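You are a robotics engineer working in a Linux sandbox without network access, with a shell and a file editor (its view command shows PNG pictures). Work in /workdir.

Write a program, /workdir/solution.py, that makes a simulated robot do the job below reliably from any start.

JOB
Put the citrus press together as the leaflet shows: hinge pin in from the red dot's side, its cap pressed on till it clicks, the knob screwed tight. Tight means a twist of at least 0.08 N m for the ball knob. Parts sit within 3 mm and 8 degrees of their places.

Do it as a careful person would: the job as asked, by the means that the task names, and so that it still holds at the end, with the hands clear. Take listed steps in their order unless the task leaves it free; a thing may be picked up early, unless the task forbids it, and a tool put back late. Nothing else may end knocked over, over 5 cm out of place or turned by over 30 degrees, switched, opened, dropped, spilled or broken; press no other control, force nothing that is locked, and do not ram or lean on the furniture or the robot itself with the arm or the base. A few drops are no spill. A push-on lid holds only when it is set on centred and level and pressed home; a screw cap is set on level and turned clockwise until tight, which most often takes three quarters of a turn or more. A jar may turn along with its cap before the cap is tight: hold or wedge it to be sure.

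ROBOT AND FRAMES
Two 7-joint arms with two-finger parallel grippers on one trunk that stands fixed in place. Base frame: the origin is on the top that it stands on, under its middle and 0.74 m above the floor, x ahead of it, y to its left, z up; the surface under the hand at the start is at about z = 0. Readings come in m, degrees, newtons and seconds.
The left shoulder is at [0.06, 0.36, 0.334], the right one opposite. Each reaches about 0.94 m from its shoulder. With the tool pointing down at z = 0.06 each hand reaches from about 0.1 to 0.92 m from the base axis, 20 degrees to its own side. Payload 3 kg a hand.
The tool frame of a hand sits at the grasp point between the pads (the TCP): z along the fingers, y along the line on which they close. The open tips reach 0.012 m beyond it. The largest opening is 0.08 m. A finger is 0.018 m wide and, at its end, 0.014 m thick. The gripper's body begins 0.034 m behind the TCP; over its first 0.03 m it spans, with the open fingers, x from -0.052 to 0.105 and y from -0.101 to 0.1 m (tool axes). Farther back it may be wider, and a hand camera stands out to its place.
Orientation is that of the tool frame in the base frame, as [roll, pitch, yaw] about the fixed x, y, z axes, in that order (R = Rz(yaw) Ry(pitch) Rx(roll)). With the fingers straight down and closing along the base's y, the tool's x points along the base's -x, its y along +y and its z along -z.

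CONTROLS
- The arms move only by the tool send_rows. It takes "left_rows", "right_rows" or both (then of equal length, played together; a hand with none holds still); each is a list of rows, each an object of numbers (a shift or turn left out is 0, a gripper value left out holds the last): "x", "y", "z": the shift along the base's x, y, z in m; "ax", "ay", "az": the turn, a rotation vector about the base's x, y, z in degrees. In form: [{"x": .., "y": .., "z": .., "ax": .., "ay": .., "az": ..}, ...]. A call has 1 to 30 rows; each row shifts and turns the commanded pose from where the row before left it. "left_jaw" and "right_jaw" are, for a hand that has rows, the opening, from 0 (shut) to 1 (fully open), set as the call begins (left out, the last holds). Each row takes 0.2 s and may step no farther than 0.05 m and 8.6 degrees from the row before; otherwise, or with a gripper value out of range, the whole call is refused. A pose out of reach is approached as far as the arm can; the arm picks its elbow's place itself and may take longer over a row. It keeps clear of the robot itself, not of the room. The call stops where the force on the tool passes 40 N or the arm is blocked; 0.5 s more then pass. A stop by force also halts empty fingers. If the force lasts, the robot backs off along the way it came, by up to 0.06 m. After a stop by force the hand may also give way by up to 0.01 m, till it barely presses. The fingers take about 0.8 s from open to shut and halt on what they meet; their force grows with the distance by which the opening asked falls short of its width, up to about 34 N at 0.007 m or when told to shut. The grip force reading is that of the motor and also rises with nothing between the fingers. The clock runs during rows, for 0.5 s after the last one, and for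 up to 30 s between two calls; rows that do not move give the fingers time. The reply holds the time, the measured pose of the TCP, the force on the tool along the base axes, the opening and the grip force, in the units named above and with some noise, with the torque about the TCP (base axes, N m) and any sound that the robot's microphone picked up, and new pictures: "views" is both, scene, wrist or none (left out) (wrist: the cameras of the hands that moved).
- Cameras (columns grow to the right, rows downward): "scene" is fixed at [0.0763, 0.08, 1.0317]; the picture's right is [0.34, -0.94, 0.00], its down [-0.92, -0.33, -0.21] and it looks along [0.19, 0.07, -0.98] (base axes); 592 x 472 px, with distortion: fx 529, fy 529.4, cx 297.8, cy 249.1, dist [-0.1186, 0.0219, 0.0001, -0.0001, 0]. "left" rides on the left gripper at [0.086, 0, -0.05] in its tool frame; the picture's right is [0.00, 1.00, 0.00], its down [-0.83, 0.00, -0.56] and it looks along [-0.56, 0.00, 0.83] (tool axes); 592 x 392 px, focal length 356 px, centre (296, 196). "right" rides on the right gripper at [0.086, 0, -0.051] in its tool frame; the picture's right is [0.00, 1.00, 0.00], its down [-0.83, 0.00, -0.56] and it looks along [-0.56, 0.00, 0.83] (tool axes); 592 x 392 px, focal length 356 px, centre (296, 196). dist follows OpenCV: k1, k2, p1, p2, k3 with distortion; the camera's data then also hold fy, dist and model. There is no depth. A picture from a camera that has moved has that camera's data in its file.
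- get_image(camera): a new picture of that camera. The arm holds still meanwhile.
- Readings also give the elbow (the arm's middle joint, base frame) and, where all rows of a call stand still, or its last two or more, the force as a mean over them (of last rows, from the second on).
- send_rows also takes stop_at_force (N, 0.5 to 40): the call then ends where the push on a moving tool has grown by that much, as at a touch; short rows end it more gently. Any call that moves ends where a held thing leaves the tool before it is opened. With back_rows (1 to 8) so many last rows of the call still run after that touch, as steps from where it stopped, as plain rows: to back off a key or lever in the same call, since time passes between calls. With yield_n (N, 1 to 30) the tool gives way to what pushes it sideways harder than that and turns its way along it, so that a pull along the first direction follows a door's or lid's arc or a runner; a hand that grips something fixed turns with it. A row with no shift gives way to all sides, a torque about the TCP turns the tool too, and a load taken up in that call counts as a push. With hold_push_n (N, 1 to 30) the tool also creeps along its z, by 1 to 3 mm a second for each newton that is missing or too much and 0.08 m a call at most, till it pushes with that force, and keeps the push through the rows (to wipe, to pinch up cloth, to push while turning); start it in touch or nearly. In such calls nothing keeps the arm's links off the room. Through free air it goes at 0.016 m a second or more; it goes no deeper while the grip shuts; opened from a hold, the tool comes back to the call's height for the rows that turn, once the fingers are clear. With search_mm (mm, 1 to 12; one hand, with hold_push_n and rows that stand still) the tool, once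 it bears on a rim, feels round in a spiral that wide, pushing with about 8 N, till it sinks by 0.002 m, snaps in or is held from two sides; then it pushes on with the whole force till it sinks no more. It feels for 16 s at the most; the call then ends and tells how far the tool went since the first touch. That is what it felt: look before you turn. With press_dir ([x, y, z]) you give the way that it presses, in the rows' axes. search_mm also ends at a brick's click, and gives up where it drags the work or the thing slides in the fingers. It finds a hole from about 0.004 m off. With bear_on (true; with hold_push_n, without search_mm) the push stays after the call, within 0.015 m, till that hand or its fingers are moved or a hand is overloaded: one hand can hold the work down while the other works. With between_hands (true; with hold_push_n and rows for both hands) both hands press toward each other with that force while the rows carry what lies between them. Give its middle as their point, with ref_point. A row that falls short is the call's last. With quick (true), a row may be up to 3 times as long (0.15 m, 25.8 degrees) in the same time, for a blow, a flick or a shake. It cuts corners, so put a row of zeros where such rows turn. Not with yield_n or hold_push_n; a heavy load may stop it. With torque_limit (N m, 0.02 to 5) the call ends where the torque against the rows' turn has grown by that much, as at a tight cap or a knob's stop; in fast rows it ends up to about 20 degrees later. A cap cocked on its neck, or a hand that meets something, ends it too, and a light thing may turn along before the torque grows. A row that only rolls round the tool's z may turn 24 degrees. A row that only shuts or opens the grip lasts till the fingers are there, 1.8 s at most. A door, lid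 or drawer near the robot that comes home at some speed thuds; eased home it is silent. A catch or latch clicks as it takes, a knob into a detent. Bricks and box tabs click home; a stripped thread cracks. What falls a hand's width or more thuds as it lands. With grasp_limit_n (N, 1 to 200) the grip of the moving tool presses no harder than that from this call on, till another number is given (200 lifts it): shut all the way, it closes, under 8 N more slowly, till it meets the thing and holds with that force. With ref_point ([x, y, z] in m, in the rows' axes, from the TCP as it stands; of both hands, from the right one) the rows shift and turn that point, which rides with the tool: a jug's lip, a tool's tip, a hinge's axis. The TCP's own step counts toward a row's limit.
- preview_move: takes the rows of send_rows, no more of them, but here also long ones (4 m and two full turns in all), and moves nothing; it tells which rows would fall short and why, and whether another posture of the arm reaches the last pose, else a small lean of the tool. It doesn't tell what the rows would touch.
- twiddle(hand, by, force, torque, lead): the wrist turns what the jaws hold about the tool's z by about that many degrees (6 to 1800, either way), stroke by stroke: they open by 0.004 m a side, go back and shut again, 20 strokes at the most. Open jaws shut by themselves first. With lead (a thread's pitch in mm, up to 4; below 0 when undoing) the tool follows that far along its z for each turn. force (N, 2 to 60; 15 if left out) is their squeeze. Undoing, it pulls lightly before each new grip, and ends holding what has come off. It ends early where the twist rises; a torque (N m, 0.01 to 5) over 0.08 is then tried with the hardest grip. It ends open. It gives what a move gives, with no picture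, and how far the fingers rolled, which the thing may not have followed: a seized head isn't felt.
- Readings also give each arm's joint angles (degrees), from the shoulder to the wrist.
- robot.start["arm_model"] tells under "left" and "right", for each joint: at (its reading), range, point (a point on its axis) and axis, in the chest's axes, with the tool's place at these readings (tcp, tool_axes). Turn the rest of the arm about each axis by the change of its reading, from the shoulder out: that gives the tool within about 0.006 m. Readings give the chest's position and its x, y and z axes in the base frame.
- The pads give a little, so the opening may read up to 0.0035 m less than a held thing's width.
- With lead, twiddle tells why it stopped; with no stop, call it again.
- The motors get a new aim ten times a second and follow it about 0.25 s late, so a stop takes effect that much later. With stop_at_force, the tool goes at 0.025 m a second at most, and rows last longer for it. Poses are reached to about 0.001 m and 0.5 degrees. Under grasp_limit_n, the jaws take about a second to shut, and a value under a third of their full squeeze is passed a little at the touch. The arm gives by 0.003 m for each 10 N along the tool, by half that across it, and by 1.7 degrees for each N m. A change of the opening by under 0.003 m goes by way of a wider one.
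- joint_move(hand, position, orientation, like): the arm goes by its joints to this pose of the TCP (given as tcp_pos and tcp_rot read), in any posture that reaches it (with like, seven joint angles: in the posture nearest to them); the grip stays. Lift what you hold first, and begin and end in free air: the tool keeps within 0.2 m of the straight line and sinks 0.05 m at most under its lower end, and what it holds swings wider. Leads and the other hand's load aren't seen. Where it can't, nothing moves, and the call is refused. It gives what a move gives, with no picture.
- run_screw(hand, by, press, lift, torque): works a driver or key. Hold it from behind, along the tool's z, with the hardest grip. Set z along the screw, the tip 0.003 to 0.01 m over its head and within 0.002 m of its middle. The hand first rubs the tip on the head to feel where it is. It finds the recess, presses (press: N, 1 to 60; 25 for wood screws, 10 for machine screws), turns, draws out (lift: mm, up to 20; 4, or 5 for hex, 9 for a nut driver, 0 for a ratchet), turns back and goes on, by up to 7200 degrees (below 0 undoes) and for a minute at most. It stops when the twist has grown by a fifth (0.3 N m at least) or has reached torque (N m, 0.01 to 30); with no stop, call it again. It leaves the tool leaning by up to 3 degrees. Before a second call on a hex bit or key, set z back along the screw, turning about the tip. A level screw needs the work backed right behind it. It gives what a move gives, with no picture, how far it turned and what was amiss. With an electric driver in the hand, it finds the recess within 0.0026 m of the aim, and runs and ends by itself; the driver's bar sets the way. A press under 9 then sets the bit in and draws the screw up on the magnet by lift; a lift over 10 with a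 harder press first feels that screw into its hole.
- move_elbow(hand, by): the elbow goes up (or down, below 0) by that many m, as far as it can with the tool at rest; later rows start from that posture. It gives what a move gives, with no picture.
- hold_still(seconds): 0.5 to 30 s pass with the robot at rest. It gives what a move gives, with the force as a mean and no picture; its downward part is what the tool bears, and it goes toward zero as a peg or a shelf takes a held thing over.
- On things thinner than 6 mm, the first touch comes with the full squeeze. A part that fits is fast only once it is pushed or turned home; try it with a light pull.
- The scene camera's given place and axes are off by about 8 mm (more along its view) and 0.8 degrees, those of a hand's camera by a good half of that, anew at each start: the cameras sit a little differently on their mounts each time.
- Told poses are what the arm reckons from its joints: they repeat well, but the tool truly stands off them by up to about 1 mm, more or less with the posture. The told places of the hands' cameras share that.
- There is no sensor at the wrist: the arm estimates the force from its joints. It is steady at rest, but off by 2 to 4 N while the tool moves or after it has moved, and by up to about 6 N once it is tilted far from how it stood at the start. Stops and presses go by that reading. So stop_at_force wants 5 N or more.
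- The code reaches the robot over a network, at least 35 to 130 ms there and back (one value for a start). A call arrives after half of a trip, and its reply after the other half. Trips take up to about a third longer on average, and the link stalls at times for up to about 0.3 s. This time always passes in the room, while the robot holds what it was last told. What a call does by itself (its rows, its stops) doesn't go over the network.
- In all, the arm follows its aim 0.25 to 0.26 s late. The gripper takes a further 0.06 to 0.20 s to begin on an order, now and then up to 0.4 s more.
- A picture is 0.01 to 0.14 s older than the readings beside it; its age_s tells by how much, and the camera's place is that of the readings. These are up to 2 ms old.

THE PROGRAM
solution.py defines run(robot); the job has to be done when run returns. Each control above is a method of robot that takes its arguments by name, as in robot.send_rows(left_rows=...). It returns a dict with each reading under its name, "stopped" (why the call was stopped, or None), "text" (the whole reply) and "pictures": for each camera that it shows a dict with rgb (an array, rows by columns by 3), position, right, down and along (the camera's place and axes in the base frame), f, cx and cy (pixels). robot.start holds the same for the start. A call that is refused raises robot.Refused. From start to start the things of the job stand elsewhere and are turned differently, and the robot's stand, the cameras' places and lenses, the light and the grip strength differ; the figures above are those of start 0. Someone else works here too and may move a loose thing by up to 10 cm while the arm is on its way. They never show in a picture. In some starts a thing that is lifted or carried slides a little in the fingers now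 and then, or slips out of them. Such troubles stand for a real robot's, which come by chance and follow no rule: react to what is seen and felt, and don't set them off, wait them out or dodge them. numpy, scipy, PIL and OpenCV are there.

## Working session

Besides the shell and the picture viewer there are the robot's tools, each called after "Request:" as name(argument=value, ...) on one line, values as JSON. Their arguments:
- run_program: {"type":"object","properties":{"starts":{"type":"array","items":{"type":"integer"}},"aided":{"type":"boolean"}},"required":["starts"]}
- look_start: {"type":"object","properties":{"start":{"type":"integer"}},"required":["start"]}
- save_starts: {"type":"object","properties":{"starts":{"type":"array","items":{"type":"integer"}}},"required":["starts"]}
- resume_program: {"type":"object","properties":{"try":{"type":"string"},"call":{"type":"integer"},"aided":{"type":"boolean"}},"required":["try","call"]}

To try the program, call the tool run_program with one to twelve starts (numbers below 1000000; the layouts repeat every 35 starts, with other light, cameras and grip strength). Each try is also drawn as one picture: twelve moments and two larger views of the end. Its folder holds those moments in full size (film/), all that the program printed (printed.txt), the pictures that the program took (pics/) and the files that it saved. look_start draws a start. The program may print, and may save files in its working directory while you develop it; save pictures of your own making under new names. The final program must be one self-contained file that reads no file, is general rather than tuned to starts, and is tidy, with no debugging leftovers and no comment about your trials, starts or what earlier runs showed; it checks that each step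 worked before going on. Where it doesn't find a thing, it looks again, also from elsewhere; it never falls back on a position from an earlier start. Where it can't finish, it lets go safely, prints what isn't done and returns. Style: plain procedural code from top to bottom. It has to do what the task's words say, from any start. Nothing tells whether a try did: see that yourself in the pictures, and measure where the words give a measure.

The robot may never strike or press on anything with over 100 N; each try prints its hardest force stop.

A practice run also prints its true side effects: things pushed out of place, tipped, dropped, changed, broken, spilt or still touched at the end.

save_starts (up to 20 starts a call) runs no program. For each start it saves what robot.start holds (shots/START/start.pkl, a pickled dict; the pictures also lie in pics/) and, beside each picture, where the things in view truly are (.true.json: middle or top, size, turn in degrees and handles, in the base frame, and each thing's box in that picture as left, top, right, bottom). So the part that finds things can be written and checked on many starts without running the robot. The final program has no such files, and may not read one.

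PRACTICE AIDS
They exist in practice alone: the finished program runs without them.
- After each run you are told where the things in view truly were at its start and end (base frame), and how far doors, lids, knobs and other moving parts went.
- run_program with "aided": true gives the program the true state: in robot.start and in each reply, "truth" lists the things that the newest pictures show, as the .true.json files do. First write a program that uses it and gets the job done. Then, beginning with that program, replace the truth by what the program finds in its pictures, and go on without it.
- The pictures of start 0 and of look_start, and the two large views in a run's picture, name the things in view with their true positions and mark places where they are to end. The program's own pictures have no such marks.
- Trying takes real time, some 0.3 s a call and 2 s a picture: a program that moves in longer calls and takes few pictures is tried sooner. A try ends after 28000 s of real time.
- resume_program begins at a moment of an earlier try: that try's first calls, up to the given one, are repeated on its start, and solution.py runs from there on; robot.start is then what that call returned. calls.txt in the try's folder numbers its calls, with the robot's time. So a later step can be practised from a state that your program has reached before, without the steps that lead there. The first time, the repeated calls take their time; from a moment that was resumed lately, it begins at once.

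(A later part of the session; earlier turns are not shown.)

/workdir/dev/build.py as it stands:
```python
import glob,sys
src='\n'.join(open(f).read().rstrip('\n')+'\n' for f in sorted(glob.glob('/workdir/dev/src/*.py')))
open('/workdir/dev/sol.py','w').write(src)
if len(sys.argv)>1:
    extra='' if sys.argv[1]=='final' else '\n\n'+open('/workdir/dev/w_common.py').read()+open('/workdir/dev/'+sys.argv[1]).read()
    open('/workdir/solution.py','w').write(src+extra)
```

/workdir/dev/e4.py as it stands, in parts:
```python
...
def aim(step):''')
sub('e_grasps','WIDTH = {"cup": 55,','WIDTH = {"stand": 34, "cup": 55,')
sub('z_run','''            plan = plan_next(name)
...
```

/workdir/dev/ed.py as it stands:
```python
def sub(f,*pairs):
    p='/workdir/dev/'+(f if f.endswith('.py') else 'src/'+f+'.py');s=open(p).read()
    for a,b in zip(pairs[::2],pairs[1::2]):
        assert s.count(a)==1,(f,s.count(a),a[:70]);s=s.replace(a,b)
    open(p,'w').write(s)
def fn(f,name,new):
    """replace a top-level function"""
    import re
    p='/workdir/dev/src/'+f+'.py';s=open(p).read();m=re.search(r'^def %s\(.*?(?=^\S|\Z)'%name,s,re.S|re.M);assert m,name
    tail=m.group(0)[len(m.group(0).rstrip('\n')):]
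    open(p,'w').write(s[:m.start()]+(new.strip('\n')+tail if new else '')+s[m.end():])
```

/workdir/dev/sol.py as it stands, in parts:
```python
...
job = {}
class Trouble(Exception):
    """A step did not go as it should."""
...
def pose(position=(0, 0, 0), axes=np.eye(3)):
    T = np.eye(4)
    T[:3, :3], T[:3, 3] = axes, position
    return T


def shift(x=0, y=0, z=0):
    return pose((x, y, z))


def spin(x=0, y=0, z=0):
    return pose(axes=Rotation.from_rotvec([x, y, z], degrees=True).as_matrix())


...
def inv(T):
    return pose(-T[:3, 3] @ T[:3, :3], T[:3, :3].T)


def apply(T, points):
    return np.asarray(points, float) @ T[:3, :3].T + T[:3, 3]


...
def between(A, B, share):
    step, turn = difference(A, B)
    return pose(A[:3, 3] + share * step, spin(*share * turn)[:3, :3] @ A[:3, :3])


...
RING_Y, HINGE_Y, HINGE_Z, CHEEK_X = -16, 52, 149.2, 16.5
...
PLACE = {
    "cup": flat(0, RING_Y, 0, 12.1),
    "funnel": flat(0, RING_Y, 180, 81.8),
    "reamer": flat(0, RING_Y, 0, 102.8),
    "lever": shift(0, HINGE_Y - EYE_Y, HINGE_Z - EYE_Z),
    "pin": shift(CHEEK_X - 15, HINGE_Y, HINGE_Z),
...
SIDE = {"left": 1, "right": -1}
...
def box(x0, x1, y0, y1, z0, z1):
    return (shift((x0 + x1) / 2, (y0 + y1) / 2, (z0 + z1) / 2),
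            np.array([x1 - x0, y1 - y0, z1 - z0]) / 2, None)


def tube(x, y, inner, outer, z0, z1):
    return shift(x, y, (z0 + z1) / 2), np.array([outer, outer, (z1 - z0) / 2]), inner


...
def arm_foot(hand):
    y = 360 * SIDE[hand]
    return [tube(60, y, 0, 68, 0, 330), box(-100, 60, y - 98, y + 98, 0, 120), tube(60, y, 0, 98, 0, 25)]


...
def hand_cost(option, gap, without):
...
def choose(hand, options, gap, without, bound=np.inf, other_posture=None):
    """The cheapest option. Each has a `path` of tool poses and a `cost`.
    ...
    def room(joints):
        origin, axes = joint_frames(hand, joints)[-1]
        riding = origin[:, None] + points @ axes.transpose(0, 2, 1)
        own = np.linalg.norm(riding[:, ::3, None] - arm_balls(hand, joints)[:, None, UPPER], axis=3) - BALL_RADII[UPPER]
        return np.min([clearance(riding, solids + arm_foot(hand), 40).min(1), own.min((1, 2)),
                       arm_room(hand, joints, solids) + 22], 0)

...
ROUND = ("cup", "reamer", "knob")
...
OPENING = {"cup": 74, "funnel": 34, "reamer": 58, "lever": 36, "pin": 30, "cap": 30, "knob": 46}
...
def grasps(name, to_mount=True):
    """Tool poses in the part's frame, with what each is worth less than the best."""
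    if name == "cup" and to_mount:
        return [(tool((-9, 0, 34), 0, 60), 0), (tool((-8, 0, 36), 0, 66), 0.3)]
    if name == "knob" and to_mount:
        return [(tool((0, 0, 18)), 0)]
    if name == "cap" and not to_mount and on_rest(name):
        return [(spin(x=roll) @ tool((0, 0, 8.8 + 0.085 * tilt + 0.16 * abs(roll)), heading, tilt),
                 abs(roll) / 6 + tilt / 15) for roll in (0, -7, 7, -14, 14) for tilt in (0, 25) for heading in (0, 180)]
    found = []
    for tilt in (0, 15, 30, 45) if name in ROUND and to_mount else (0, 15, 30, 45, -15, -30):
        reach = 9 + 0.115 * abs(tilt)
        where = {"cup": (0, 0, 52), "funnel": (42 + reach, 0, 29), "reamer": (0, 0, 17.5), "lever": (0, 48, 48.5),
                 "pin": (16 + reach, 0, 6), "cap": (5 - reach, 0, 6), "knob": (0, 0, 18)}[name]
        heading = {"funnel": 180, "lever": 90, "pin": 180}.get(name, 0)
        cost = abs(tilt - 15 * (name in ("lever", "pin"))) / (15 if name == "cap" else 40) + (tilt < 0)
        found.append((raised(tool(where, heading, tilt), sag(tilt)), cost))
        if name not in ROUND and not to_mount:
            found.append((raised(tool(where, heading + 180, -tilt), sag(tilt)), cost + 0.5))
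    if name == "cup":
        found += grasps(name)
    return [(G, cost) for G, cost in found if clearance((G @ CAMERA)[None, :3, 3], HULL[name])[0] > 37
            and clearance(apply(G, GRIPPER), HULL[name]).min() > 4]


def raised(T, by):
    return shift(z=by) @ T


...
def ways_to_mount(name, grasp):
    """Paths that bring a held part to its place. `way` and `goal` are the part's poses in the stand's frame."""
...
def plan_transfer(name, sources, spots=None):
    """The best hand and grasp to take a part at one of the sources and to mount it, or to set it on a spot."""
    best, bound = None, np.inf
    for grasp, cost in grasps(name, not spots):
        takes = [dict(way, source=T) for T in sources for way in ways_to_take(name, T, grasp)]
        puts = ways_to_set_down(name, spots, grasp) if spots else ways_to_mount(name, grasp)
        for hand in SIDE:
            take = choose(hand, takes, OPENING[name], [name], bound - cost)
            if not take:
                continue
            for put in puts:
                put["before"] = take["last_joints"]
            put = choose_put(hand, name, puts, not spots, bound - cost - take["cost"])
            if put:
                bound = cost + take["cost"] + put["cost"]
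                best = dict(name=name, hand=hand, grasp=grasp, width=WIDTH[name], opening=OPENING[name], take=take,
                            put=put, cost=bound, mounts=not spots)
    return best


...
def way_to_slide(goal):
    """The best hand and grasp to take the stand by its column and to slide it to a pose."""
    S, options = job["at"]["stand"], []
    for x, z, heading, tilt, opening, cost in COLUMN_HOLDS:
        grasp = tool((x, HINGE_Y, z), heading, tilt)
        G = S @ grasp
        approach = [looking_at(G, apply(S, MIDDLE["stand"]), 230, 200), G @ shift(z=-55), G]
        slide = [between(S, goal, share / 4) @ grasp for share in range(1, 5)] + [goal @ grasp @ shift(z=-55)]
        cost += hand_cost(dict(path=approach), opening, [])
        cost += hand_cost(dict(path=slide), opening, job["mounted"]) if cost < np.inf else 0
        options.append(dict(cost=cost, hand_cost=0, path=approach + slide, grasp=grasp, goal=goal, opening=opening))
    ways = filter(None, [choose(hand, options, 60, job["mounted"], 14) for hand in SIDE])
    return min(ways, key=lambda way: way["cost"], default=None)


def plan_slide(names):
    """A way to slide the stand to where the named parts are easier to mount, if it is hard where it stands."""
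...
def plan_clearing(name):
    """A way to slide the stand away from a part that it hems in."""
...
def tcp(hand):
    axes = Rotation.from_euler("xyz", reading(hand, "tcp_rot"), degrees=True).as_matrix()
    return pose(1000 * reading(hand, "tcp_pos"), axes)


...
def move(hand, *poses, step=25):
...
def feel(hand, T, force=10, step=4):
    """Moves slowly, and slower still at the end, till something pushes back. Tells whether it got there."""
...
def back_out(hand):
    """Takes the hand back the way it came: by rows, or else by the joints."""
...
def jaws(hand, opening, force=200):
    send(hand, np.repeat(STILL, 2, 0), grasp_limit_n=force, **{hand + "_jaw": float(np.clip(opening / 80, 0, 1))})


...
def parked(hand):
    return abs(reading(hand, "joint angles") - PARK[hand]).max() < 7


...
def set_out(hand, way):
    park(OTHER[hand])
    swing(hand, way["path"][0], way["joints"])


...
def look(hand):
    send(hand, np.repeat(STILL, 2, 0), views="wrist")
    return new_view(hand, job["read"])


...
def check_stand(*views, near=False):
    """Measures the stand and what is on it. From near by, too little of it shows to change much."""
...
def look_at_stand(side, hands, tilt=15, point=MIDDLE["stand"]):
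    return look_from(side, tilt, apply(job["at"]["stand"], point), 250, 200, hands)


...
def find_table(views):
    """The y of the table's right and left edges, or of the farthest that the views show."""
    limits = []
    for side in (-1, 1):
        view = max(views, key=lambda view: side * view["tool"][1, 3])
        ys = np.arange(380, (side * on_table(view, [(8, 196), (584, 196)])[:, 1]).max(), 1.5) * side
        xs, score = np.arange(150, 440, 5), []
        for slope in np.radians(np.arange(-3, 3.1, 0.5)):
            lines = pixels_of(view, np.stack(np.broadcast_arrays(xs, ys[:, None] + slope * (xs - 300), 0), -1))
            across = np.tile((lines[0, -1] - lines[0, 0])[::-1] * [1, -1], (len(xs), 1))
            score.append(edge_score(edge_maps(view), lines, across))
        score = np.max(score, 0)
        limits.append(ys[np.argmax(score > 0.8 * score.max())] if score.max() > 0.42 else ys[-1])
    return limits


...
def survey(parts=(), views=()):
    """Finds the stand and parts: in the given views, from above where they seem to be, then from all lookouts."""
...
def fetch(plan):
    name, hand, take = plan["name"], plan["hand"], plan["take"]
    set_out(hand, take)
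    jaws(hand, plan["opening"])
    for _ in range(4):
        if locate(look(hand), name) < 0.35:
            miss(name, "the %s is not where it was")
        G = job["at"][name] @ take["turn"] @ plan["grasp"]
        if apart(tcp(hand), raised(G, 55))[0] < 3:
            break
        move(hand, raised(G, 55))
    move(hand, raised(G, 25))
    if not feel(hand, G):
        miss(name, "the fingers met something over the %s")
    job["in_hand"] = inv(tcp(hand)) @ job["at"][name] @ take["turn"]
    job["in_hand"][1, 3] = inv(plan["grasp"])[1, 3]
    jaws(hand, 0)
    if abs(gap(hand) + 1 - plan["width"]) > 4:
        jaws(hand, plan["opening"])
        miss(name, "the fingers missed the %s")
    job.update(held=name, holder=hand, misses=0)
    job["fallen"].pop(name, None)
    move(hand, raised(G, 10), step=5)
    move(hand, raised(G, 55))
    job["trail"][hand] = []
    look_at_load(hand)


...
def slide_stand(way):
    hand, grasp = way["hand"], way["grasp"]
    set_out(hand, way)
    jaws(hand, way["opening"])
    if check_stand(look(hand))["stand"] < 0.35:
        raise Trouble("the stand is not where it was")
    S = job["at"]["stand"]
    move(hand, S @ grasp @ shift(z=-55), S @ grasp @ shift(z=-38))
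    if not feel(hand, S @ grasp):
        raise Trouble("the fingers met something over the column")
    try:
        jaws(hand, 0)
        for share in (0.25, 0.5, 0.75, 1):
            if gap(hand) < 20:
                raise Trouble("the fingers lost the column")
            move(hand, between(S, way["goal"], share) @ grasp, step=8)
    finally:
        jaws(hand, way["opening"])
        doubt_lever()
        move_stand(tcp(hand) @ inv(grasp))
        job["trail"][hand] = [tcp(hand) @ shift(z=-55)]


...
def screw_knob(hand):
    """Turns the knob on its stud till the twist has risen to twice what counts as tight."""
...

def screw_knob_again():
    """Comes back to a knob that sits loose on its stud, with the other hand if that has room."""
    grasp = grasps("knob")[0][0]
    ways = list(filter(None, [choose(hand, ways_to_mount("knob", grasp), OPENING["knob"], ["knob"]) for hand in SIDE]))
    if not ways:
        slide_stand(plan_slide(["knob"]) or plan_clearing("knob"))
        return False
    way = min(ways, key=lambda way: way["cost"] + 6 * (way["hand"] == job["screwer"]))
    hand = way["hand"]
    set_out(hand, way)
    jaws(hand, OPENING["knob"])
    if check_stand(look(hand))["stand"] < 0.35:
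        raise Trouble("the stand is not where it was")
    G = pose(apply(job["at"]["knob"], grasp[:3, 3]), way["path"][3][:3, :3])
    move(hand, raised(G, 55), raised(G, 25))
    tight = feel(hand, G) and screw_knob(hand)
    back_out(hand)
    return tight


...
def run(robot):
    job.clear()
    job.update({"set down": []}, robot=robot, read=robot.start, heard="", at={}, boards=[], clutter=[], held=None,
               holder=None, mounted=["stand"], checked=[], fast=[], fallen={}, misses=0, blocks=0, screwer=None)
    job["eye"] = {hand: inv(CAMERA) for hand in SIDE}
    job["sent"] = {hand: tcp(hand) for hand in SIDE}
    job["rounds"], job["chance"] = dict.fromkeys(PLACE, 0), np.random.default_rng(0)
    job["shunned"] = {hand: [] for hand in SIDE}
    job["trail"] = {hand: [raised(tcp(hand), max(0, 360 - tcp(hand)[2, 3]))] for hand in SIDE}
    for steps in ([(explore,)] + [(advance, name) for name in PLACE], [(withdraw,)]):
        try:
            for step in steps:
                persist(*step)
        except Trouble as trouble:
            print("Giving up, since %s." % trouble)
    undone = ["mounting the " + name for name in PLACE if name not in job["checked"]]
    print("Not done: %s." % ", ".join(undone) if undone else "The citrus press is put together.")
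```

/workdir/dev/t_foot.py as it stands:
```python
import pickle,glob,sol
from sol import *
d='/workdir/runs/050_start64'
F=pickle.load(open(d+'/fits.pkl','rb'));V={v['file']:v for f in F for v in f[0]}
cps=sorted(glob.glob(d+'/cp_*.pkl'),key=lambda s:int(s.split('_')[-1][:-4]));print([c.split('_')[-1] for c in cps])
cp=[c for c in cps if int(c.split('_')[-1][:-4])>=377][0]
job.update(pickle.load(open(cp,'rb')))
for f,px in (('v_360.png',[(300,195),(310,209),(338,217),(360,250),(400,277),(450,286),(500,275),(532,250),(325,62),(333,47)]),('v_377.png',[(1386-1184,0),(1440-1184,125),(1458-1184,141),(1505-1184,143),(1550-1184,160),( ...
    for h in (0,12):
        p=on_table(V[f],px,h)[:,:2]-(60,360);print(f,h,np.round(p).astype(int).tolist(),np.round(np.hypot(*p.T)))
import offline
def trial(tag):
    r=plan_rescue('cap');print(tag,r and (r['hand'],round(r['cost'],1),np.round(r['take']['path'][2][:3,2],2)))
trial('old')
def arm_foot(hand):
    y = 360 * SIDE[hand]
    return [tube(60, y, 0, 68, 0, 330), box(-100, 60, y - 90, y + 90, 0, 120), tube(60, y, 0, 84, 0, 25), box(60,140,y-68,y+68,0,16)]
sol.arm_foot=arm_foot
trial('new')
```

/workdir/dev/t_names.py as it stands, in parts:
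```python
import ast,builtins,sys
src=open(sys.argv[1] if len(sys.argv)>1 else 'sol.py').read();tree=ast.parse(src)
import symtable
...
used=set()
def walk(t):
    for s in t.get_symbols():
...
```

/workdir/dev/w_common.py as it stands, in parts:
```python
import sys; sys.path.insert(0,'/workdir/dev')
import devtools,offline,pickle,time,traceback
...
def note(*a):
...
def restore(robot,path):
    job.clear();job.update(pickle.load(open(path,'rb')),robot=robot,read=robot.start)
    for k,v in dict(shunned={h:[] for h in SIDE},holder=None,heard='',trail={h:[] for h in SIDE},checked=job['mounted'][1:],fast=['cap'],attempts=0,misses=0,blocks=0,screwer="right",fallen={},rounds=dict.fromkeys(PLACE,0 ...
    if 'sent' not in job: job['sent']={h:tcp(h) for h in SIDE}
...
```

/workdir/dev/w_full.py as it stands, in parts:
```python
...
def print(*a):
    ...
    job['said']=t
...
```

```bash
cd /workdir/dev; cat > /tmp/e1.py <<'E'
import sys; sys.path.insert(0,'/workdir/dev')
from ed import *
sub('d_plan','''    return [tube(60, y, 0, 68, 0, 330), box(-100, 60, y - 98, y + 98, 0, 120), tube(60, y, 0, 98, 0, 25)]''',
'''    return [tube(60, y, 0, 68, 0, 330), tube(60, y, 0, 77, 0, 50), box(-100, 60, y - 98, y + 98, 0, 120),
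            box(50, 85, y - 97, y + 97, 0, 18)]''')
sub('i_find','np.arange(150, 440, 5), []','np.arange(90, 480, 5), []',
'''        score = np.max(score, 0)
        limits.append(ys[np.argmax(score > 0.8 * score.max())] if score.max() > 0.42 else ys[-1])''',
'''        clear = np.max(score, 0) > max(0.5, 0.75 * np.max(score))
        limits.append(ys[clear.argmax()] if clear.any() else ys[-1])''')
sub('e_grasps','for tilt in (0, 15, 30, 45) if name in ROUND and to_mount else (0, 15, 30, 45, -15, -30):','for tilt in (0, 15, 30, 45) if to_mount else (0, 15, 30, 45, -15, -30):',
'''def raised(T, by):''','''def distrust(name, grasp):
    """A grasp that has failed more than once costs more each time."""
    return 2.5 * max(0, sum(other == name and np.allclose(grasp, old) for other, old in job["tried"]) - 1)


def raised(T, by):''',
'''    for grasp, cost in grasps(name, not spots):
        takes =''','''    for grasp, cost in grasps(name, not spots):
        cost += distrust(name, grasp)
        takes =''',
'''        cost += hand_cost(dict(path=approach), opening, [])''','''        cost += distrust("stand", grasp) + hand_cost(dict(path=approach), opening, [])''')
sub('j_steps','''    name, hand, take = plan["name"], plan["hand"], plan["take"]
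    set_out(hand, take)''','''    name, hand, take = plan["name"], plan["hand"], plan["take"]
    job["tried"].append((name, plan["grasp"]))
    set_out(hand, take)''',
'''    hand, grasp = way["hand"], way["grasp"]
    set_out(hand, way)''','''    hand, grasp = way["hand"], way["grasp"]
    job["tried"].append(("stand", grasp))
    set_out(hand, way)''',
'''            move(hand, between(S, way["goal"], share) @ grasp, step=8)
''','''            move(hand, between(S, way["goal"], share) @ grasp, step=8)
        job["tried"].pop()
''')
fn('j_steps','screw_knob_again','''
def ways_to_knob():
    ways = ways_to_mount("knob", grasps("knob")[0][0])
    return list(filter(None, [choose(hand, ways, OPENING["knob"], ["knob"]) for hand in SIDE]))


def reach_knob(way, near):
    """Brings the open fingers round the knob on its stud."""
    hand = way["hand"]
    set_out(hand, way)
    jaws(hand, OPENING["knob"])
    if check_stand(look(hand), near=near)["stand"] < 0.35:
        raise Trouble("the stand is not where it was")
    G = pose((job["at"]["knob"] @ grasps("knob")[0][0])[:3, 3], way["path"][3][:3, :3])
    move(hand, raised(G, 55), raised(G, 25))
    if not feel(hand, G):
        raise Trouble("the fingers met something over the knob")
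    return hand


def screw_knob_again():
    """Comes back to a knob that sits loose on its stud, with the other hand if that has room."""
    ways = ways_to_knob()
    if not ways:
        slide_stand(plan_slide(["knob"]) or plan_clearing("knob"))
        return False
    hand = reach_knob(min(ways, key=lambda way: way["cost"] + 6 * (way["hand"] == job["screwer"])), near=False)
    tight = screw_knob(hand)
    back_out(hand)
    return tight


def centre_lever():
    """Screwing may swing the lever within the play of its hinge. Tells whether it is in the middle, or takes it there."""
    hands = sorted(SIDE, key=parked)
    views = [view for side in (90, 180, 270) for view in look_at_stand(side, hands, 15, (0, -30, 90))]
    if views and check_stand(*views)["stand"] < 0.35:
        survey()
        raise Trouble("the stand is not where it was")
    hinge, ways = job["at"]["stand"] @ shift(y=HINGE_Y), ways_to_knob()
    if abs((inv(hinge) @ job["at"]["knob"])[0, 3]) < 2 or not ways or job["swings"] > 1:
        return True
    job["swings"] += 1
    hand = reach_knob(min(ways, key=lambda way: way["cost"] + 3 * parked(way["hand"])), near=True)
    x, y, _ = apply(inv(hinge), tcp(hand)[:3, 3])
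    try:
        jaws(hand, 0, force=6)
        move(hand, hinge @ spin(z=np.degrees(x / y)) @ inv(hinge) @ job["sent"][hand], step=1)
    finally:
        jaws(hand, OPENING["knob"])
        job["trail"][hand] = [raised(tcp(hand), 55)]
    return False
''')
sub('z_run','''    job.update({"set down": []}, robot=robot, read=robot.start, heard="", at={}, boards=[], clutter=[], held=None,
               holder=None, mounted=["stand"], checked=[], fast=[], fallen={}, misses=0, blocks=0, screwer=None)''',
'''    job.update({"set down": []}, robot=robot, read=robot.start, heard="", at={}, boards=[], clutter=[], held=None,
               holder=None, mounted=["stand"], checked=[], fast=[], fallen={}, tried=[], screwer=None,
               misses=0, blocks=0, swings=0)''',
'[(advance, name) for name in PLACE], [(withdraw,)])','[(advance, name) for name in PLACE] + [(centre_lever,)], [(withdraw,)])')
sub('w_common.py','attempts=0,misses=0','attempts=0,tried=[],swings=0,misses=0')
E
python3 /tmp/e1.py; python3 build.py; python3 t_names.py | tail -3; awk 'length>120{print FILENAME": "FNR}' src/*; sed -i 's/^trial(.old.)/job["tried"]=[];trial("now");raise SystemExit/' t_foot.py; python3 t_foot.py | tail -1; grep -n "job\[" offline.py | head
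```

```text
unused local hands in centre_lever
unused {'_', 'run'}
long lines [2204]
src/j_steps.py: 299
now None
16:    job.clear();job['at']=from_truth(layouts.truth(s).values());job['clutter']=[]
17:    if 'reamer' not in job['at']: job['at']['reamer']=flat(420,280)
18:    job['mounted']=['stand'];job['fallen']={};job['checked']=[];job['fast']=[]
19:    L=job['at'].pop('leaflet');job['boards']=leaflet_hull(L)+leaflet_hull(shift(L[0,3],L[1,3]-550));job['set down']=[];job['shunned']={h:[] for h in SIDE};job.update(held=None,holder=None)
20:    job['table']=(-400,max(440,max(T[1,3] for T in job['at'].values())+50))
```

```bash
cd /workdir/dev; cat > /tmp/e2.py <<'E'
import sys; sys.path.insert(0,'/workdir/dev')
from ed import *
sub('d_plan','tube(60, y, 0, 77, 0, 50)','tube(60, y, 0, 74, 0, 50)','box(50, 85, y - 97, y + 97, 0, 18)','box(50, 81, y - 94, y + 94, 0, 16)')
sub('j_steps','''    """Screwing may swing the lever within the play of its hinge. Tells whether it is in the middle, or takes it there."""
    hands = sorted(SIDE, key=parked)
    views = [view for side in (90, 180, 270) for view in look_at_stand(side, hands, 15, (0, -30, 90))]
''','''    """Screwing may swing the lever within the play of its hinge. Tells whether it is straight, or swings it back."""
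    views = [view for side in (90, 180, 270)
             for view in look_at_stand(side, sorted(SIDE, key=parked), 15, (0, -30, 90))]
''')
sub('offline.py',"job['mounted']=['stand'];","job['mounted']=['stand'];job['tried']=[];")
E
python3 /tmp/e2.py; python3 build.py; python3 t_names.py | tail -2; python3 t_foot.py | tail -1; (python3 fake.py 22 19 3 > o1.txt 2>&1 & python3 fake.py 15 34 29 > o2.txt 2>&1; wait); cat o1.txt o2.txt
```

```text
unused {'_', 'run'}
long lines []
now None
22 cup:l60/6 FUN:l30/3 fun:l45/3 rea:r15/2 SLIDEl60[-90, -30, 60] LEV:l30/3 lev:r15/3 pin:l15/4 CAP:l0/6 cap:l0/6 KNO:l45/2 kno:r0/3 hops 171 jump 81s
19 CUP:r-30/6 cup:l60/6 SLIDEl0[-30, -60, -30] fun:l30/7 rea:r15/2 SLIDEl0[-30, 30, 90] LEV:l30/2 lev:r30/2 SLIDEl60[-60, 0, 30] pin:l45/5 CAP:l24/10 cap:l0/10 kno:r0/1 hops 187 jump 113s
 3 cup:l60/10 fun:l15/7 rea:r15/2 LEV:l-15/4 lev:r15/4 pin:l45/9 CAP:r0/7 cap:r30/7 kno:r0/2 hops 155 jump 60s
15 SLIDEr0[-90, 0, 0] CUP:r15/6 cup:l60/6 fun:l0/4 rea:l15/2 lev:r0/3 pin:r0/5 CAP:l0/6 cap:r15/6 kno:r0/2 hops 166 jump 66s
34 cup:l60/7 fun:l30/9 rea:l30/2 SLIDEl0[-90, -90, -30] lev:l0/6 pin:r0/5 CAP:r24/8 cap:l15/8 kno:l0/1 hops 156 jump 42s
29 cup:l60/8 fun:l30/6 rea:r0/2 lev:r0/5 pin:r0/5 CAP:l24/7 cap:r30/7 kno:l0/2 hops 129 jump 59s
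```

```bash
cd /workdir/dev; cat > /tmp/e3.py <<'E'
import sys; sys.path.insert(0,'/workdir/dev')
from ed import *
sub('d_plan','''    return [tube(60, y, 0, 68, 0, 330), tube(60, y, 0, 74, 0, 50), box(-100, 60, y - 98, y + 98, 0, 120),
            box(50, 81, y - 94, y + 94, 0, 16)]''','''    return [tube(60, y, 0, 68, 0, 330), box(-100, 60, y - 98, y + 98, 0, 120), tube(60, y, 0, 98, 0, 25)]''')
E
python3 /tmp/e3.py; cat >> w_full.py <<'E'
def _offs():
    S=inv(job['at']['stand']);return 'lever x %.1f knob x %.1f'%((S@job['at']['lever'])[0,3],(S@job['at']['knob'])[0,3])
_centre=centre_lever
def centre_lever():
    note('== centre');r=_centre();print('centred' if r else 'swung',_offs());return r
E
python3 build.py w_full.py; python3 t_names.py | tail -2; diff -r /tmp/src_050 src | grep -c '^[<>]'; python3 -c "
import sys;sys.path.insert(0,'/workdir');import solution"; cp -r src /tmp/src_051
```

```text
unused {'run', '_'}
long lines []
79
```

Request:
run_program(starts=[70,71,72,73,74,75,76,77,99,104,124,127])

```text
start 70: the program ran to its end; ended at 921 s after 385 calls; force stops 0; side effects: none; picture: runs/051_start70/film.png
truly, at the start (base frame, m): green press stand middle [0.421, 0.113, 0.08], turned 90.0 degrees; juice cup middle [0.227, 0.379, 0.031], turned 144.0 degrees; juice funnel middle [0.22, 0.114, 0.016], turned 100.0 degrees; reamer cone middle [0.428, -0.009, 0.018], turned -164.0 degrees; press lever middle [0.375, 0.338, 0.031], turned 25.0 degrees; hinge pin middle [0.295, -0.073, 0.02], turned -64.0 degrees; pin cap middle [0.282, -0.023, 0.02], turned 82.0 degrees; ball knob middle [0.185, -0.04, 0.015], turned -127.0 degrees; citrus press leaflet middle [0.623, 0.084, 0.133], turned -89.0 degrees
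truly, at the end (base frame, m): green press stand middle [0.361, 0.143, 0.08], turned 30.0 degrees; juice cup middle [0.369, 0.129, 0.043], turned -11.0 degrees; juice funnel middle [0.358, 0.122, 0.098], turned -150.0 degrees; reamer cone middle [0.369, 0.128, 0.121], turned -135.0 degrees; press lever middle [0.378, 0.111, 0.137], turned 30.0 degrees; hinge pin middle [0.337, 0.189, 0.149], turned 119.0 degrees; pin cap middle [0.314, 0.176, 0.149], turned 116.0 degrees; ball knob middle [0.419, 0.039, 0.171], turned -37.0 degrees; mill spindle middle [0.455, -0.516, 0.027], turned -90.0 degrees
#376 swung lever x -0.6 knob x -1.8
#383 centred lever x -0.9 knob x -1.3
#385 The citrus press is put together.
#385 real 1633 s, cpu 188 s

start 71: the program ran to its end; ended at 1187 s after 498 calls; force stops 0; side effects: none; picture: runs/051_start71/film.png
truly, at the start (base frame, m): green press stand middle [0.399, 0.197, 0.08], turned -74.0 degrees; juice cup middle [0.184, 0.393, 0.031], turned 179.0 degrees; juice funnel middle [0.415, 0.34, 0.016], turned 95.0 degrees; press lever middle [0.279, 0.391, 0.031], turned 9.0 degrees; hinge pin middle [0.364, -0.006, 0.02], turned -57.0 degrees; pin cap middle [0.345, 0.043, 0.02], turned 89.0 degrees; ball knob middle [0.261, 0.2, 0.015], turned 12.0 degrees; salt mill leaflet middle [0.624, -0.36, 0.133], turned -90.0 degrees; citrus press leaflet middle [0.622, 0.243, 0.133], turned -90.0 degrees; brass band middle [0.43, -0.235, 0.004], turned -90.0 degrees
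truly, at the end (base frame, m): green press stand middle [0.399, 0.197, 0.08], turned -74.0 degrees; juice cup middle [0.383, 0.192, 0.043], turned 61.0 degrees; juice funnel middle [0.38, 0.205, 0.098], turned 106.0 degrees; reamer cone middle [0.383, 0.193, 0.121], turned -35.0 degrees; press lever middle [0.364, 0.187, 0.137], turned -74.0 degrees; hinge pin middle [0.449, 0.209, 0.149], turned -22.0 degrees; pin cap middle [0.442, 0.234, 0.149], turned 16.0 degrees; ball knob middle [0.285, 0.163, 0.171], turned -29.0 degrees
#56 ~right hand fell short.
#431 ~right arm was stopped: stopped (right hand): the held thing left the tool; the commanded pose is now the meas
#495 centred lever x -0.4 knob x -0.2
#498 The citrus press is put together.
#498 real 2091 s, cpu 244 s

start 72: the program ran to its end; ended at 1292 s after 560 calls; force stops 2, the hardest at 45 N; side effects: none; picture: runs/051_start72/film.png
truly, at the start (base frame, m): green press stand middle [0.365, 0.42, 0.08], turned -107.0 degrees; juice cup middle [0.221, 0.41, 0.031], turned -139.0 degrees; juice funnel middle [0.316, 0.653, 0.016], turned 171.0 degrees; press lever middle [0.107, 0.651, 0.031], turned -67.0 degrees; hinge pin middle [0.309, 0.218, 0.02], turned -84.0 degrees; pin cap middle [0.314, 0.27, 0.02], turned 62.0 degrees; ball knob middle [0.122, 0.493, 0.015], turned 177.0 degrees; citrus press leaflet middle [0.572, 0.438, 0.133], turned -89.0 degrees; salt mill leaflet middle [0.574, -0.16, 0.133], turned -90.0 degrees; pin rest middle [0.311, 0.236, 0.01], turned -96.0 degrees
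truly, at the end (base frame, m): green press stand middle [0.343, 0.478, 0.08], turned -169.0 degrees; juice cup middle [0.339, 0.494, 0.043], turned 70.0 degrees; juice funnel middle [0.352, 0.496, 0.098], turned 11.0 degrees; reamer cone middle [0.34, 0.493, 0.121], turned 41.0 degrees; press lever middle [0.336, 0.513, 0.137], turned -169.0 degrees; hinge pin middle [0.351, 0.426, 0.149], turned -79.0 degrees; pin cap middle [0.376, 0.431, 0.149], turned -79.0 degrees; ball knob middle [0.321, 0.595, 0.171], turned -98.0 degrees
#66 ~left hand was stopped: stopped in row 3 (left hand): the force on the tool passed its limit at 43 N (the read
#86 ~left hand was stopped: stopped in row 2 (left hand): the force on the tool passed its limit at 45 N (the read
#548 swung lever x 0.9 knob x 2.0
#558 centred lever x 0.1 knob x -0.3
#560 The citrus press is put together.
#560 real 2500 s, cpu 364 s

start 73: the program ran to its end; ended at 1205 s after 498 calls; force stops 0; side effects: none; picture: runs/051_start73/film.png
truly, at the start (base frame, m): green press stand middle [0.312, 0.269, 0.08], turned 101.0 degrees; juice cup middle [0.19, 0.416, 0.031], turned -58.0 degrees; juice funnel middle [0.348, 0.484, 0.016], turned -18.0 degrees; reamer cone middle [0.16, 0.152, 0.018], turned -87.0 degrees; press lever middle [0.36, 0.385, 0.031], turned -90.0 degrees; hinge pin middle [0.319, 0.048, 0.02], turned -58.0 degrees; pin cap middle [0.3, 0.097, 0.02], turned 88.0 degrees; ball knob middle [0.477, 0.21, 0.015], turned 97.0 degrees; citrus press leaflet middle [0.624, 0.313, 0.133], turned -93.0 degrees; hexagon drive nut middle [0.41, -0.1, 0.007], turned -80.0 degrees; salt mill leaflet middle [0.624, -0.31, 0.133], turned -90.0 degrees; brass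 band middle [0.43, -0.185, 0.004], turned -90.0 degrees
truly, at the end (base frame, m): green press stand middle [0.332, 0.259, 0.08], turned 10.0 degrees; juice cup middle [0.335, 0.244, 0.043], turned 84.0 degrees; juice funnel middle [0.323, 0.241, 0.098], turned -168.0 degrees; reamer cone middle [0.336, 0.243, 0.121], turned 177.0 degrees; press lever middle [0.338, 0.224, 0.137], turned 10.0 degrees; hinge pin middle [0.325, 0.311, 0.149], turned -79.0 degrees; pin cap middle [0.3, 0.307, 0.149], turned 100.0 degrees; ball knob middle [0.352, 0.143, 0.171], turned 34.0 degrees
#42 ~stand is not where it was.
#494 centred lever x -0.9 knob x -1.2
#498 The citrus press is put together.
#498 real 2262 s, cpu 288 s

start 74: the program ran to its end; ended at 2462 s after 1106 calls; force stops 1, the hardest at 40 N; side effects: none; picture: runs/051_start74/film.png
truly, at the start (base frame, m): green press stand middle [0.381, 0.45, 0.08], turned -86.0 degrees; juice cup middle [0.372, 0.721, 0.031], turned -9.0 degrees; juice funnel middle [0.416, 0.605, 0.016], turned 124.0 degrees; reamer cone middle [0.228, 0.374, 0.018], turned 130.0 degrees; press lever middle [0.18, 0.62, 0.031], turned 143.0 degrees; hinge pin middle [0.437, 0.22, 0.02], turned -71.0 degrees; pin cap middle [0.43, 0.272, 0.02], turned 75.0 degrees; ball knob middle [0.262, 0.271, 0.015], turned 125.0 degrees; citrus press leaflet middle [0.599, 0.468, 0.133], turned -90.0 degrees; hexagon drive nut middle [0.41, 0.1, 0.007], turned -80.0 degrees; brass band middle [0.43, 0.015, 0.004], turned -90.0 degrees; salt mill leaflet middle [0.624, -0.11, 0.133], turned -90.0 degrees; pin rest middle [0.435, 0.238, 0.01], turned -82.0 degrees; guide bush middle [0.32, 0.1, 0.009],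 turned -90.0 degrees; mill spindle middle [0.455, -0.166, 0.027], turned -90.0 degrees; spindle rest middle [0.455, -0.207, 0.014], turned -90.0 degrees
truly, at the end (base frame, m): green press stand middle [0.46, 0.274, 0.049], turned 122.0 degrees; juice cup middle [0.407, 0.296, 0.027], turned 12.0 degrees; juice funnel middle [0.513, 0.199, 0.038], turned -36.0 degrees; reamer cone middle [0.488, -0.006, 0.016], turned 70.0 degrees; press lever middle [0.6, 0.169, 0.026], turned 150.0 degrees; pin cap middle [0.531, 0.219, 0.063], turned 73.0 degrees; ball knob middle [0.689, 0.161, 0.015], turned -29.0 degrees
#84 ~funnel is not where it was.
#172 ~left hand was stopped: stopped in row 2 (left hand): the force on the tool passed its limit at 40 N (the read
#503 ~stand is not where it was.
#504 ~right arm was stopped: stopped (right hand): the held thing left the tool; the commanded pose is now the meas
#552 ~stand cannot be found.
#1105 Giving up, since a step failed too often.
#1106 Not done: knob.
#1106 real 3656 s, cpu 442 s

start 75: the program ran to its end; ended at 1438 s after 610 calls; force stops 1, the hardest at 40 N; side effects: none; picture: runs/051_start75/film.png
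truly, at the start (base frame, m): green press stand middle [0.159, 0.153, 0.08], turned 92.0 degrees; juice cup middle [0.024, 0.19, 0.031], turned -62.0 degrees; juice funnel middle [0.379, 0.13, 0.016], turned -106.0 degrees; reamer cone middle [0.404, -0.04, 0.018], turned -86.0 degrees; press lever middle [0.314, 0.326, 0.031], turned 49.0 degrees; hinge pin middle [0.29, -0.034, 0.02], turned -107.0 degrees; pin cap middle [0.314, 0.012, 0.02], turned 39.0 degrees; ball knob middle [0.385, -0.2, 0.015], turned -77.0 degrees; citrus press leaflet middle [0.559, 0.202, 0.133], turned -89.0 degrees; pin rest middle [0.298, -0.018, 0.01], turned -118.0 degrees; hexagon drive nut middle [0.36, -0.25, 0.007], turned -80.0 degrees; guide bush middle [0.27, -0.25, 0.009], turned -90.0 degrees
truly, at the end (base frame, m): green press stand middle [0.306, 0.178, 0.08], turned 76.0 degrees; juice cup middle [0.321, 0.175, 0.043], turned 89.0 degrees; juice funnel middle [0.318, 0.162, 0.098], turned -103.0 degrees; reamer cone middle [0.321, 0.175, 0.121], turned -163.0 degrees; press lever middle [0.341, 0.169, 0.137], turned 76.0 degrees; hinge pin middle [0.256, 0.192, 0.149], turned -14.0 degrees; pin cap middle [0.249, 0.168, 0.149], turned 166.0 degrees; ball knob middle [0.421, 0.149, 0.171], turned -152.0 degrees; salt mill leaflet middle [0.574, -0.46, 0.133], turned -90.0 degrees; mill spindle middle [0.405, -0.516, 0.027], turned -90.0 degrees
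#176 ~hand has no room to mount the cup.
#354 ~right hand was stopped: stopped in row 2 (right hand): the force on the tool passed its limit at 40 N (the re
#601 swung lever x -1.0 knob x -1.4
#608 centred lever x -0.7 knob x -1.6
#610 The citrus press is put together.
#610 real 2512 s, cpu 294 s

start 76: the program ran to its end; ended at 1052 s after 432 calls; force stops 0; side effects: none; picture: runs/051_start76/film.png
truly, at the start (base frame, m): green press stand middle [0.234, 0.119, 0.08], turned -80.0 degrees; juice cup middle [0.223, 0.319, 0.031], turned 180.0 degrees; juice funnel middle [0.326, 0.368, 0.016], turned 173.0 degrees; reamer cone middle [0.375, 0.077, 0.018], turned -92.0 degrees; press lever middle [0.366, 0.258, 0.031], turned -95.0 degrees; hinge pin middle [0.336, -0.098, 0.02], turned -81.0 degrees; pin cap middle [0.338, -0.046, 0.02], turned 65.0 degrees; ball knob middle [0.393, 0.161, 0.015], turned -160.0 degrees; citrus press leaflet middle [0.592, 0.087, 0.133], turned -89.0 degrees; pin rest middle [0.337, -0.08, 0.01], turned -92.0 degrees
truly, at the end (base frame, m): green press stand middle [0.234, 0.119, 0.08], turned -80.0 degrees; juice cup middle [0.218, 0.117, 0.043], turned 131.0 degrees; juice funnel middle [0.216, 0.129, 0.098], turned 100.0 degrees; reamer cone middle [0.219, 0.117, 0.121], turned 54.0 degrees; press lever middle [0.199, 0.112, 0.137], turned -80.0 degrees; hinge pin middle [0.286, 0.127, 0.149], turned -89.0 degrees; pin cap middle [0.281, 0.152, 0.149], turned 9.0 degrees; ball knob middle [0.117, 0.097, 0.171], turned -113.0 degrees; mill spindle middle [0.455, -0.516, 0.027], turned -90.0 degrees
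#430 centred lever x 0.6 knob x 1.3
#432 The citrus press is put together.
#432 real 1894 s, cpu 216 s

start 77: the program ran to its end; ended at 1248 s after 534 calls; force stops 0; side effects: none; picture: runs/051_start77/film.png
truly, at the start (base frame, m): green press stand middle [0.37, 0.081, 0.08], turned -93.0 degrees; juice cup middle [0.186, 0.336, 0.031], turned 91.0 degrees; juice funnel middle [0.349, 0.353, 0.016], turned 16.0 degrees; reamer cone middle [0.198, -0.067, 0.018], turned -114.0 degrees; press lever middle [0.303, 0.236, 0.031], turned -85.0 degrees; hinge pin middle [0.362, -0.091, 0.02], turned -90.0 degrees; pin cap middle [0.372, -0.04, 0.02], turned 56.0 degrees; salt mill leaflet middle [0.574, -0.46, 0.133], turned -90.0 degrees; citrus press leaflet middle [0.565, 0.173, 0.133], turned -91.0 degrees; brass band middle [0.38, -0.335, 0.004], turned -90.0 degrees; hexagon drive nut middle [0.36, -0.25, 0.007], turned -80.0 degrees; guide bush middle [0.27, -0.25, 0.009], turned -90.0 degrees
truly, at the end (base frame, m): green press stand middle [0.313, 0.082, 0.08], turned -63.0 degrees; juice cup middle [0.298, 0.075, 0.043], turned 173.0 degrees; juice funnel middle [0.293, 0.086, 0.098], turned 117.0 degrees; reamer cone middle [0.3, 0.074, 0.121], turned 21.0 degrees; press lever middle [0.28, 0.066, 0.137], turned -63.0 degrees; ball knob middle [0.206, 0.029, 0.171], turned -90.0 degrees; salt mill leaflet middle [0.574, -0.46, 0.133], turned -90.0 degrees; mill spindle middle [0.405, -0.516, 0.027], turned -90.0 degrees
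#66 Trying again, since joint_move was refused: it found no way there; nothing moved.
#251 ~lever does not sit in the fingers as it should.
#308 ~lever stopped 4 mm and 7 degrees from its place.
#530 centred lever x -0.8 knob x -1.1
#532 The citrus press is put together.
#532 real 2175 s, cpu 261 s

start 99: the program ran to its end; ended at 1265 s after 516 calls; force stops 0; side effects: none; picture: runs/051_start99/film.png
truly, at the start (base frame, m): green press stand middle [0.34, 0.118, 0.08], turned 90.0 degrees; juice cup middle [0.281, 0.381, 0.031], turned -99.0 degrees; juice funnel middle [0.396, 0.372, 0.016], turned 165.0 degrees; reamer cone middle [0.154, 0.033, 0.018], turned -152.0 degrees; press lever middle [0.311, 0.268, 0.031], turned -95.0 degrees; hinge pin middle [0.322, -0.043, 0.02], turned -89.0 degrees; pin cap middle [0.331, 0.008, 0.02], turned 57.0 degrees; ball knob middle [0.225, -0.059, 0.015], turned 3.0 degrees; citrus press leaflet middle [0.576, 0.167, 0.133], turned -90.0 degrees; pin rest middle [0.325, -0.025, 0.01], turned -101.0 degrees
truly, at the end (base frame, m): green press stand middle [0.34, 0.118, 0.08], turned 90.0 degrees; juice funnel middle [0.356, 0.104, 0.098], turned -90.0 degrees; reamer cone middle [0.356, 0.118, 0.121], turned 149.0 degrees; press lever middle [0.377, 0.116, 0.137], turned 89.0 degrees; hinge pin middle [0.288, 0.12, 0.149], turned 163.0 degrees; pin cap middle [0.288, 0.094, 0.149], turned 3.0 degrees; ball knob middle [0.46, 0.115, 0.171], turned 88.0 degrees; salt mill leaflet middle [0.574, -0.46, 0.133], turned -90.0 degrees; mill spindle middle [0.405, -0.516, 0.027], turned -90.0 degrees
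#48 ~cup is not where it was.
#170 ~right hand was stopped: stopped in row 1 (right hand): the held thing left the tool; the commanded pose is no
#354 ~left hand was stopped: stopped in row 8 (left hand): the held thing left the tool; the commanded pose is now 
#514 centred lever x -1.1 knob x -1.7
#516 The citrus press is put together.
#516 real 2426 s, cpu 431 s

start 104: the program ran to its end; ended at 1780 s after 789 calls; force stops 0; side effects: cp funnel on the floor; picture: runs/051_start104/film.png
truly, at the start (base frame, m): green press stand middle [0.449, 0.191, 0.08], turned 3.0 degrees; juice cup middle [0.324, 0.601, 0.031], turned 0.0 degrees; juice funnel middle [0.15, 0.62, 0.016], turned 161.0 degrees; reamer cone middle [0.361, 0.343, 0.018], turned -98.0 degrees; press lever middle [0.299, 0.499, 0.031], turned -86.0 degrees; hinge pin middle [0.261, 0.24, 0.02], turned -59.0 degrees; pin cap middle [0.243, 0.289, 0.02], turned 87.0 degrees; ball knob middle [0.468, 0.428, 0.015], turned -48.0 degrees; citrus press leaflet middle [0.629, 0.39, 0.133], turned -90.0 degrees; salt mill leaflet middle [0.624, -0.21, 0.133], turned -90.0 degrees; pin rest middle [0.255, 0.257, 0.01], turned -70.0 degrees
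truly, at the end (base frame, m): green press stand middle [0.449, 0.191, 0.08], turned 3.0 degrees; juice cup middle [0.45, 0.176, 0.043], turned 82.0 degrees; reamer cone middle [0.361, 0.343, 0.018], turned -98.0 degrees; press lever middle [0.299, 0.499, 0.031], turned -86.0 degrees; hinge pin middle [0.261, 0.24, 0.02], turned -59.0 degrees; pin cap middle [0.243, 0.289, 0.02], turned 87.0 degrees; ball knob middle [0.468, 0.428, 0.015], turned -48.0 degrees
#102 ~funnel does not sit in the fingers as it should.
#143 ~left hand was stopped: stopped in row 15 (left hand): the held thing left the tool; the commanded pose is now
#180 ~left hand was stopped: stopped in row 6 (left hand): the held thing left the tool; the commanded pose is now 
#228 ~funnel cannot be found.
#787 Giving up, since a step failed too often.
#789 Not done: funnel, reamer, lever, pin, cap, knob.
#789 real 2710 s, cpu 496 s

start 124: the program ran to its end; ended at 1167 s after 488 calls; force stops 0; side effects: none; picture: runs/051_start124/film.png
truly, at the start (base frame, m): green press stand middle [0.413, 0.369, 0.08], turned -71.0 degrees; juice cup middle [0.264, 0.395, 0.031], turned -93.0 degrees; juice funnel middle [0.422, 0.602, 0.016], turned 179.0 degrees; reamer cone middle [0.462, 0.142, 0.018], turned 34.0 degrees; press lever middle [0.238, 0.569, 0.031], turned 140.0 degrees; hinge pin middle [0.355, 0.132, 0.02], turned -70.0 degrees; pin cap middle [0.347, 0.184, 0.02], turned 76.0 degrees; ball knob middle [0.265, 0.171, 0.015], turned 13.0 degrees; hexagon drive nut middle [0.41, 0.0, 0.007], turned -80.0 degrees; citrus press leaflet middle [0.63, 0.33, 0.133], turned -90.0 degrees; pin rest middle [0.352, 0.15, 0.01], turned -81.0 degrees; brass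 band middle [0.43, -0.085, 0.004], turned -90.0 degrees; guide bush middle [0.32, 0.0, 0.009], turned -90.0 degrees; burr ring middle [0.335, -0.08, 0.014], turned -55.0 degrees; salt mill leaflet middle [0.624, -0.21, 0.133], turned -90.0 degrees; mill foot middle [0.34, -0.18, 0.015], turned -90.0 degrees
truly, at the end (base frame, m): green press stand middle [0.383, 0.339, 0.08], turned 169.0 degrees; juice cup middle [0.386, 0.355, 0.043], turned 104.0 degrees; juice funnel middle [0.398, 0.353, 0.098], turned -11.0 degrees; reamer cone middle [0.386, 0.355, 0.121], turned -35.0 degrees; press lever middle [0.39, 0.375, 0.137], turned 170.0 degrees; hinge pin middle [0.371, 0.289, 0.149], turned -101.0 degrees; pin cap middle [0.396, 0.284, 0.149], turned -101.0 degrees; ball knob middle [0.405, 0.457, 0.171], turned -56.0 degrees
#365 ~cap is not where it was.
#486 centred lever x 0.6 knob x 1.6
#488 The citrus press is put together.
#488 real 2205 s, cpu 270 s

start 127: the program ran to its end; ended at 1143 s after 487 calls; force stops 0; side effects: none; picture: runs/051_start127/film.png
truly, at the start (base frame, m): green press stand middle [0.431, 0.348, 0.08], turned -88.0 degrees; juice cup middle [0.212, 0.497, 0.031], turned 124.0 degrees; juice funnel middle [0.22, 0.595, 0.016], turned 175.0 degrees; reamer cone middle [0.298, 0.306, 0.018], turned 87.0 degrees; press lever middle [0.436, 0.519, 0.031], turned 175.0 degrees; hinge pin middle [0.426, 0.112, 0.02], turned -83.0 degrees; pin cap middle [0.429, 0.164, 0.02], turned 63.0 degrees; ball knob middle [0.256, 0.207, 0.015], turned -120.0 degrees; pin rest middle [0.427, 0.13, 0.01], turned -94.0 degrees; citrus press leaflet middle [0.626, 0.389, 0.133], turned -91.0 degrees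; hexagon drive nut middle [0.41, 0.0, 0.007], turned -80.0 degrees; brass band middle [0.43, -0.085, 0.004], turned -90.0 degrees; salt mill leaflet middle [0.624, -0.21, 0.133], turned -90.0 degrees; guide bush middle [0.32, 0.0, 0.009], turned -90.0 degrees; burr ring middle [0.335, -0.08, 0.014], turned -55.0 degrees; mill foot middle [0.34, -0.18, 0.015], turned -90.0 degrees
truly, at the end (base frame, m): green press stand middle [0.341, 0.319, 0.08], turned -28.0 degrees; juice cup middle [0.333, 0.305, 0.043], turned 44.0 degrees; juice funnel middle [0.322, 0.312, 0.098], turned 152.0 degrees; reamer cone middle [0.333, 0.306, 0.121], turned 116.0 degrees; press lever middle [0.323, 0.287, 0.137], turned -28.0 degrees; hinge pin middle [0.367, 0.364, 0.149], turned 62.0 degrees; pin cap middle [0.344, 0.376, 0.149], turned 62.0 degrees; ball knob middle [0.285, 0.214, 0.171], turned 122.0 degrees
#56 ~cup is not where it was.
#484 centred lever x 0.4 knob x 0.7
#487 The citrus press is put together.
#487 real 2082 s, cpu 244 s
```

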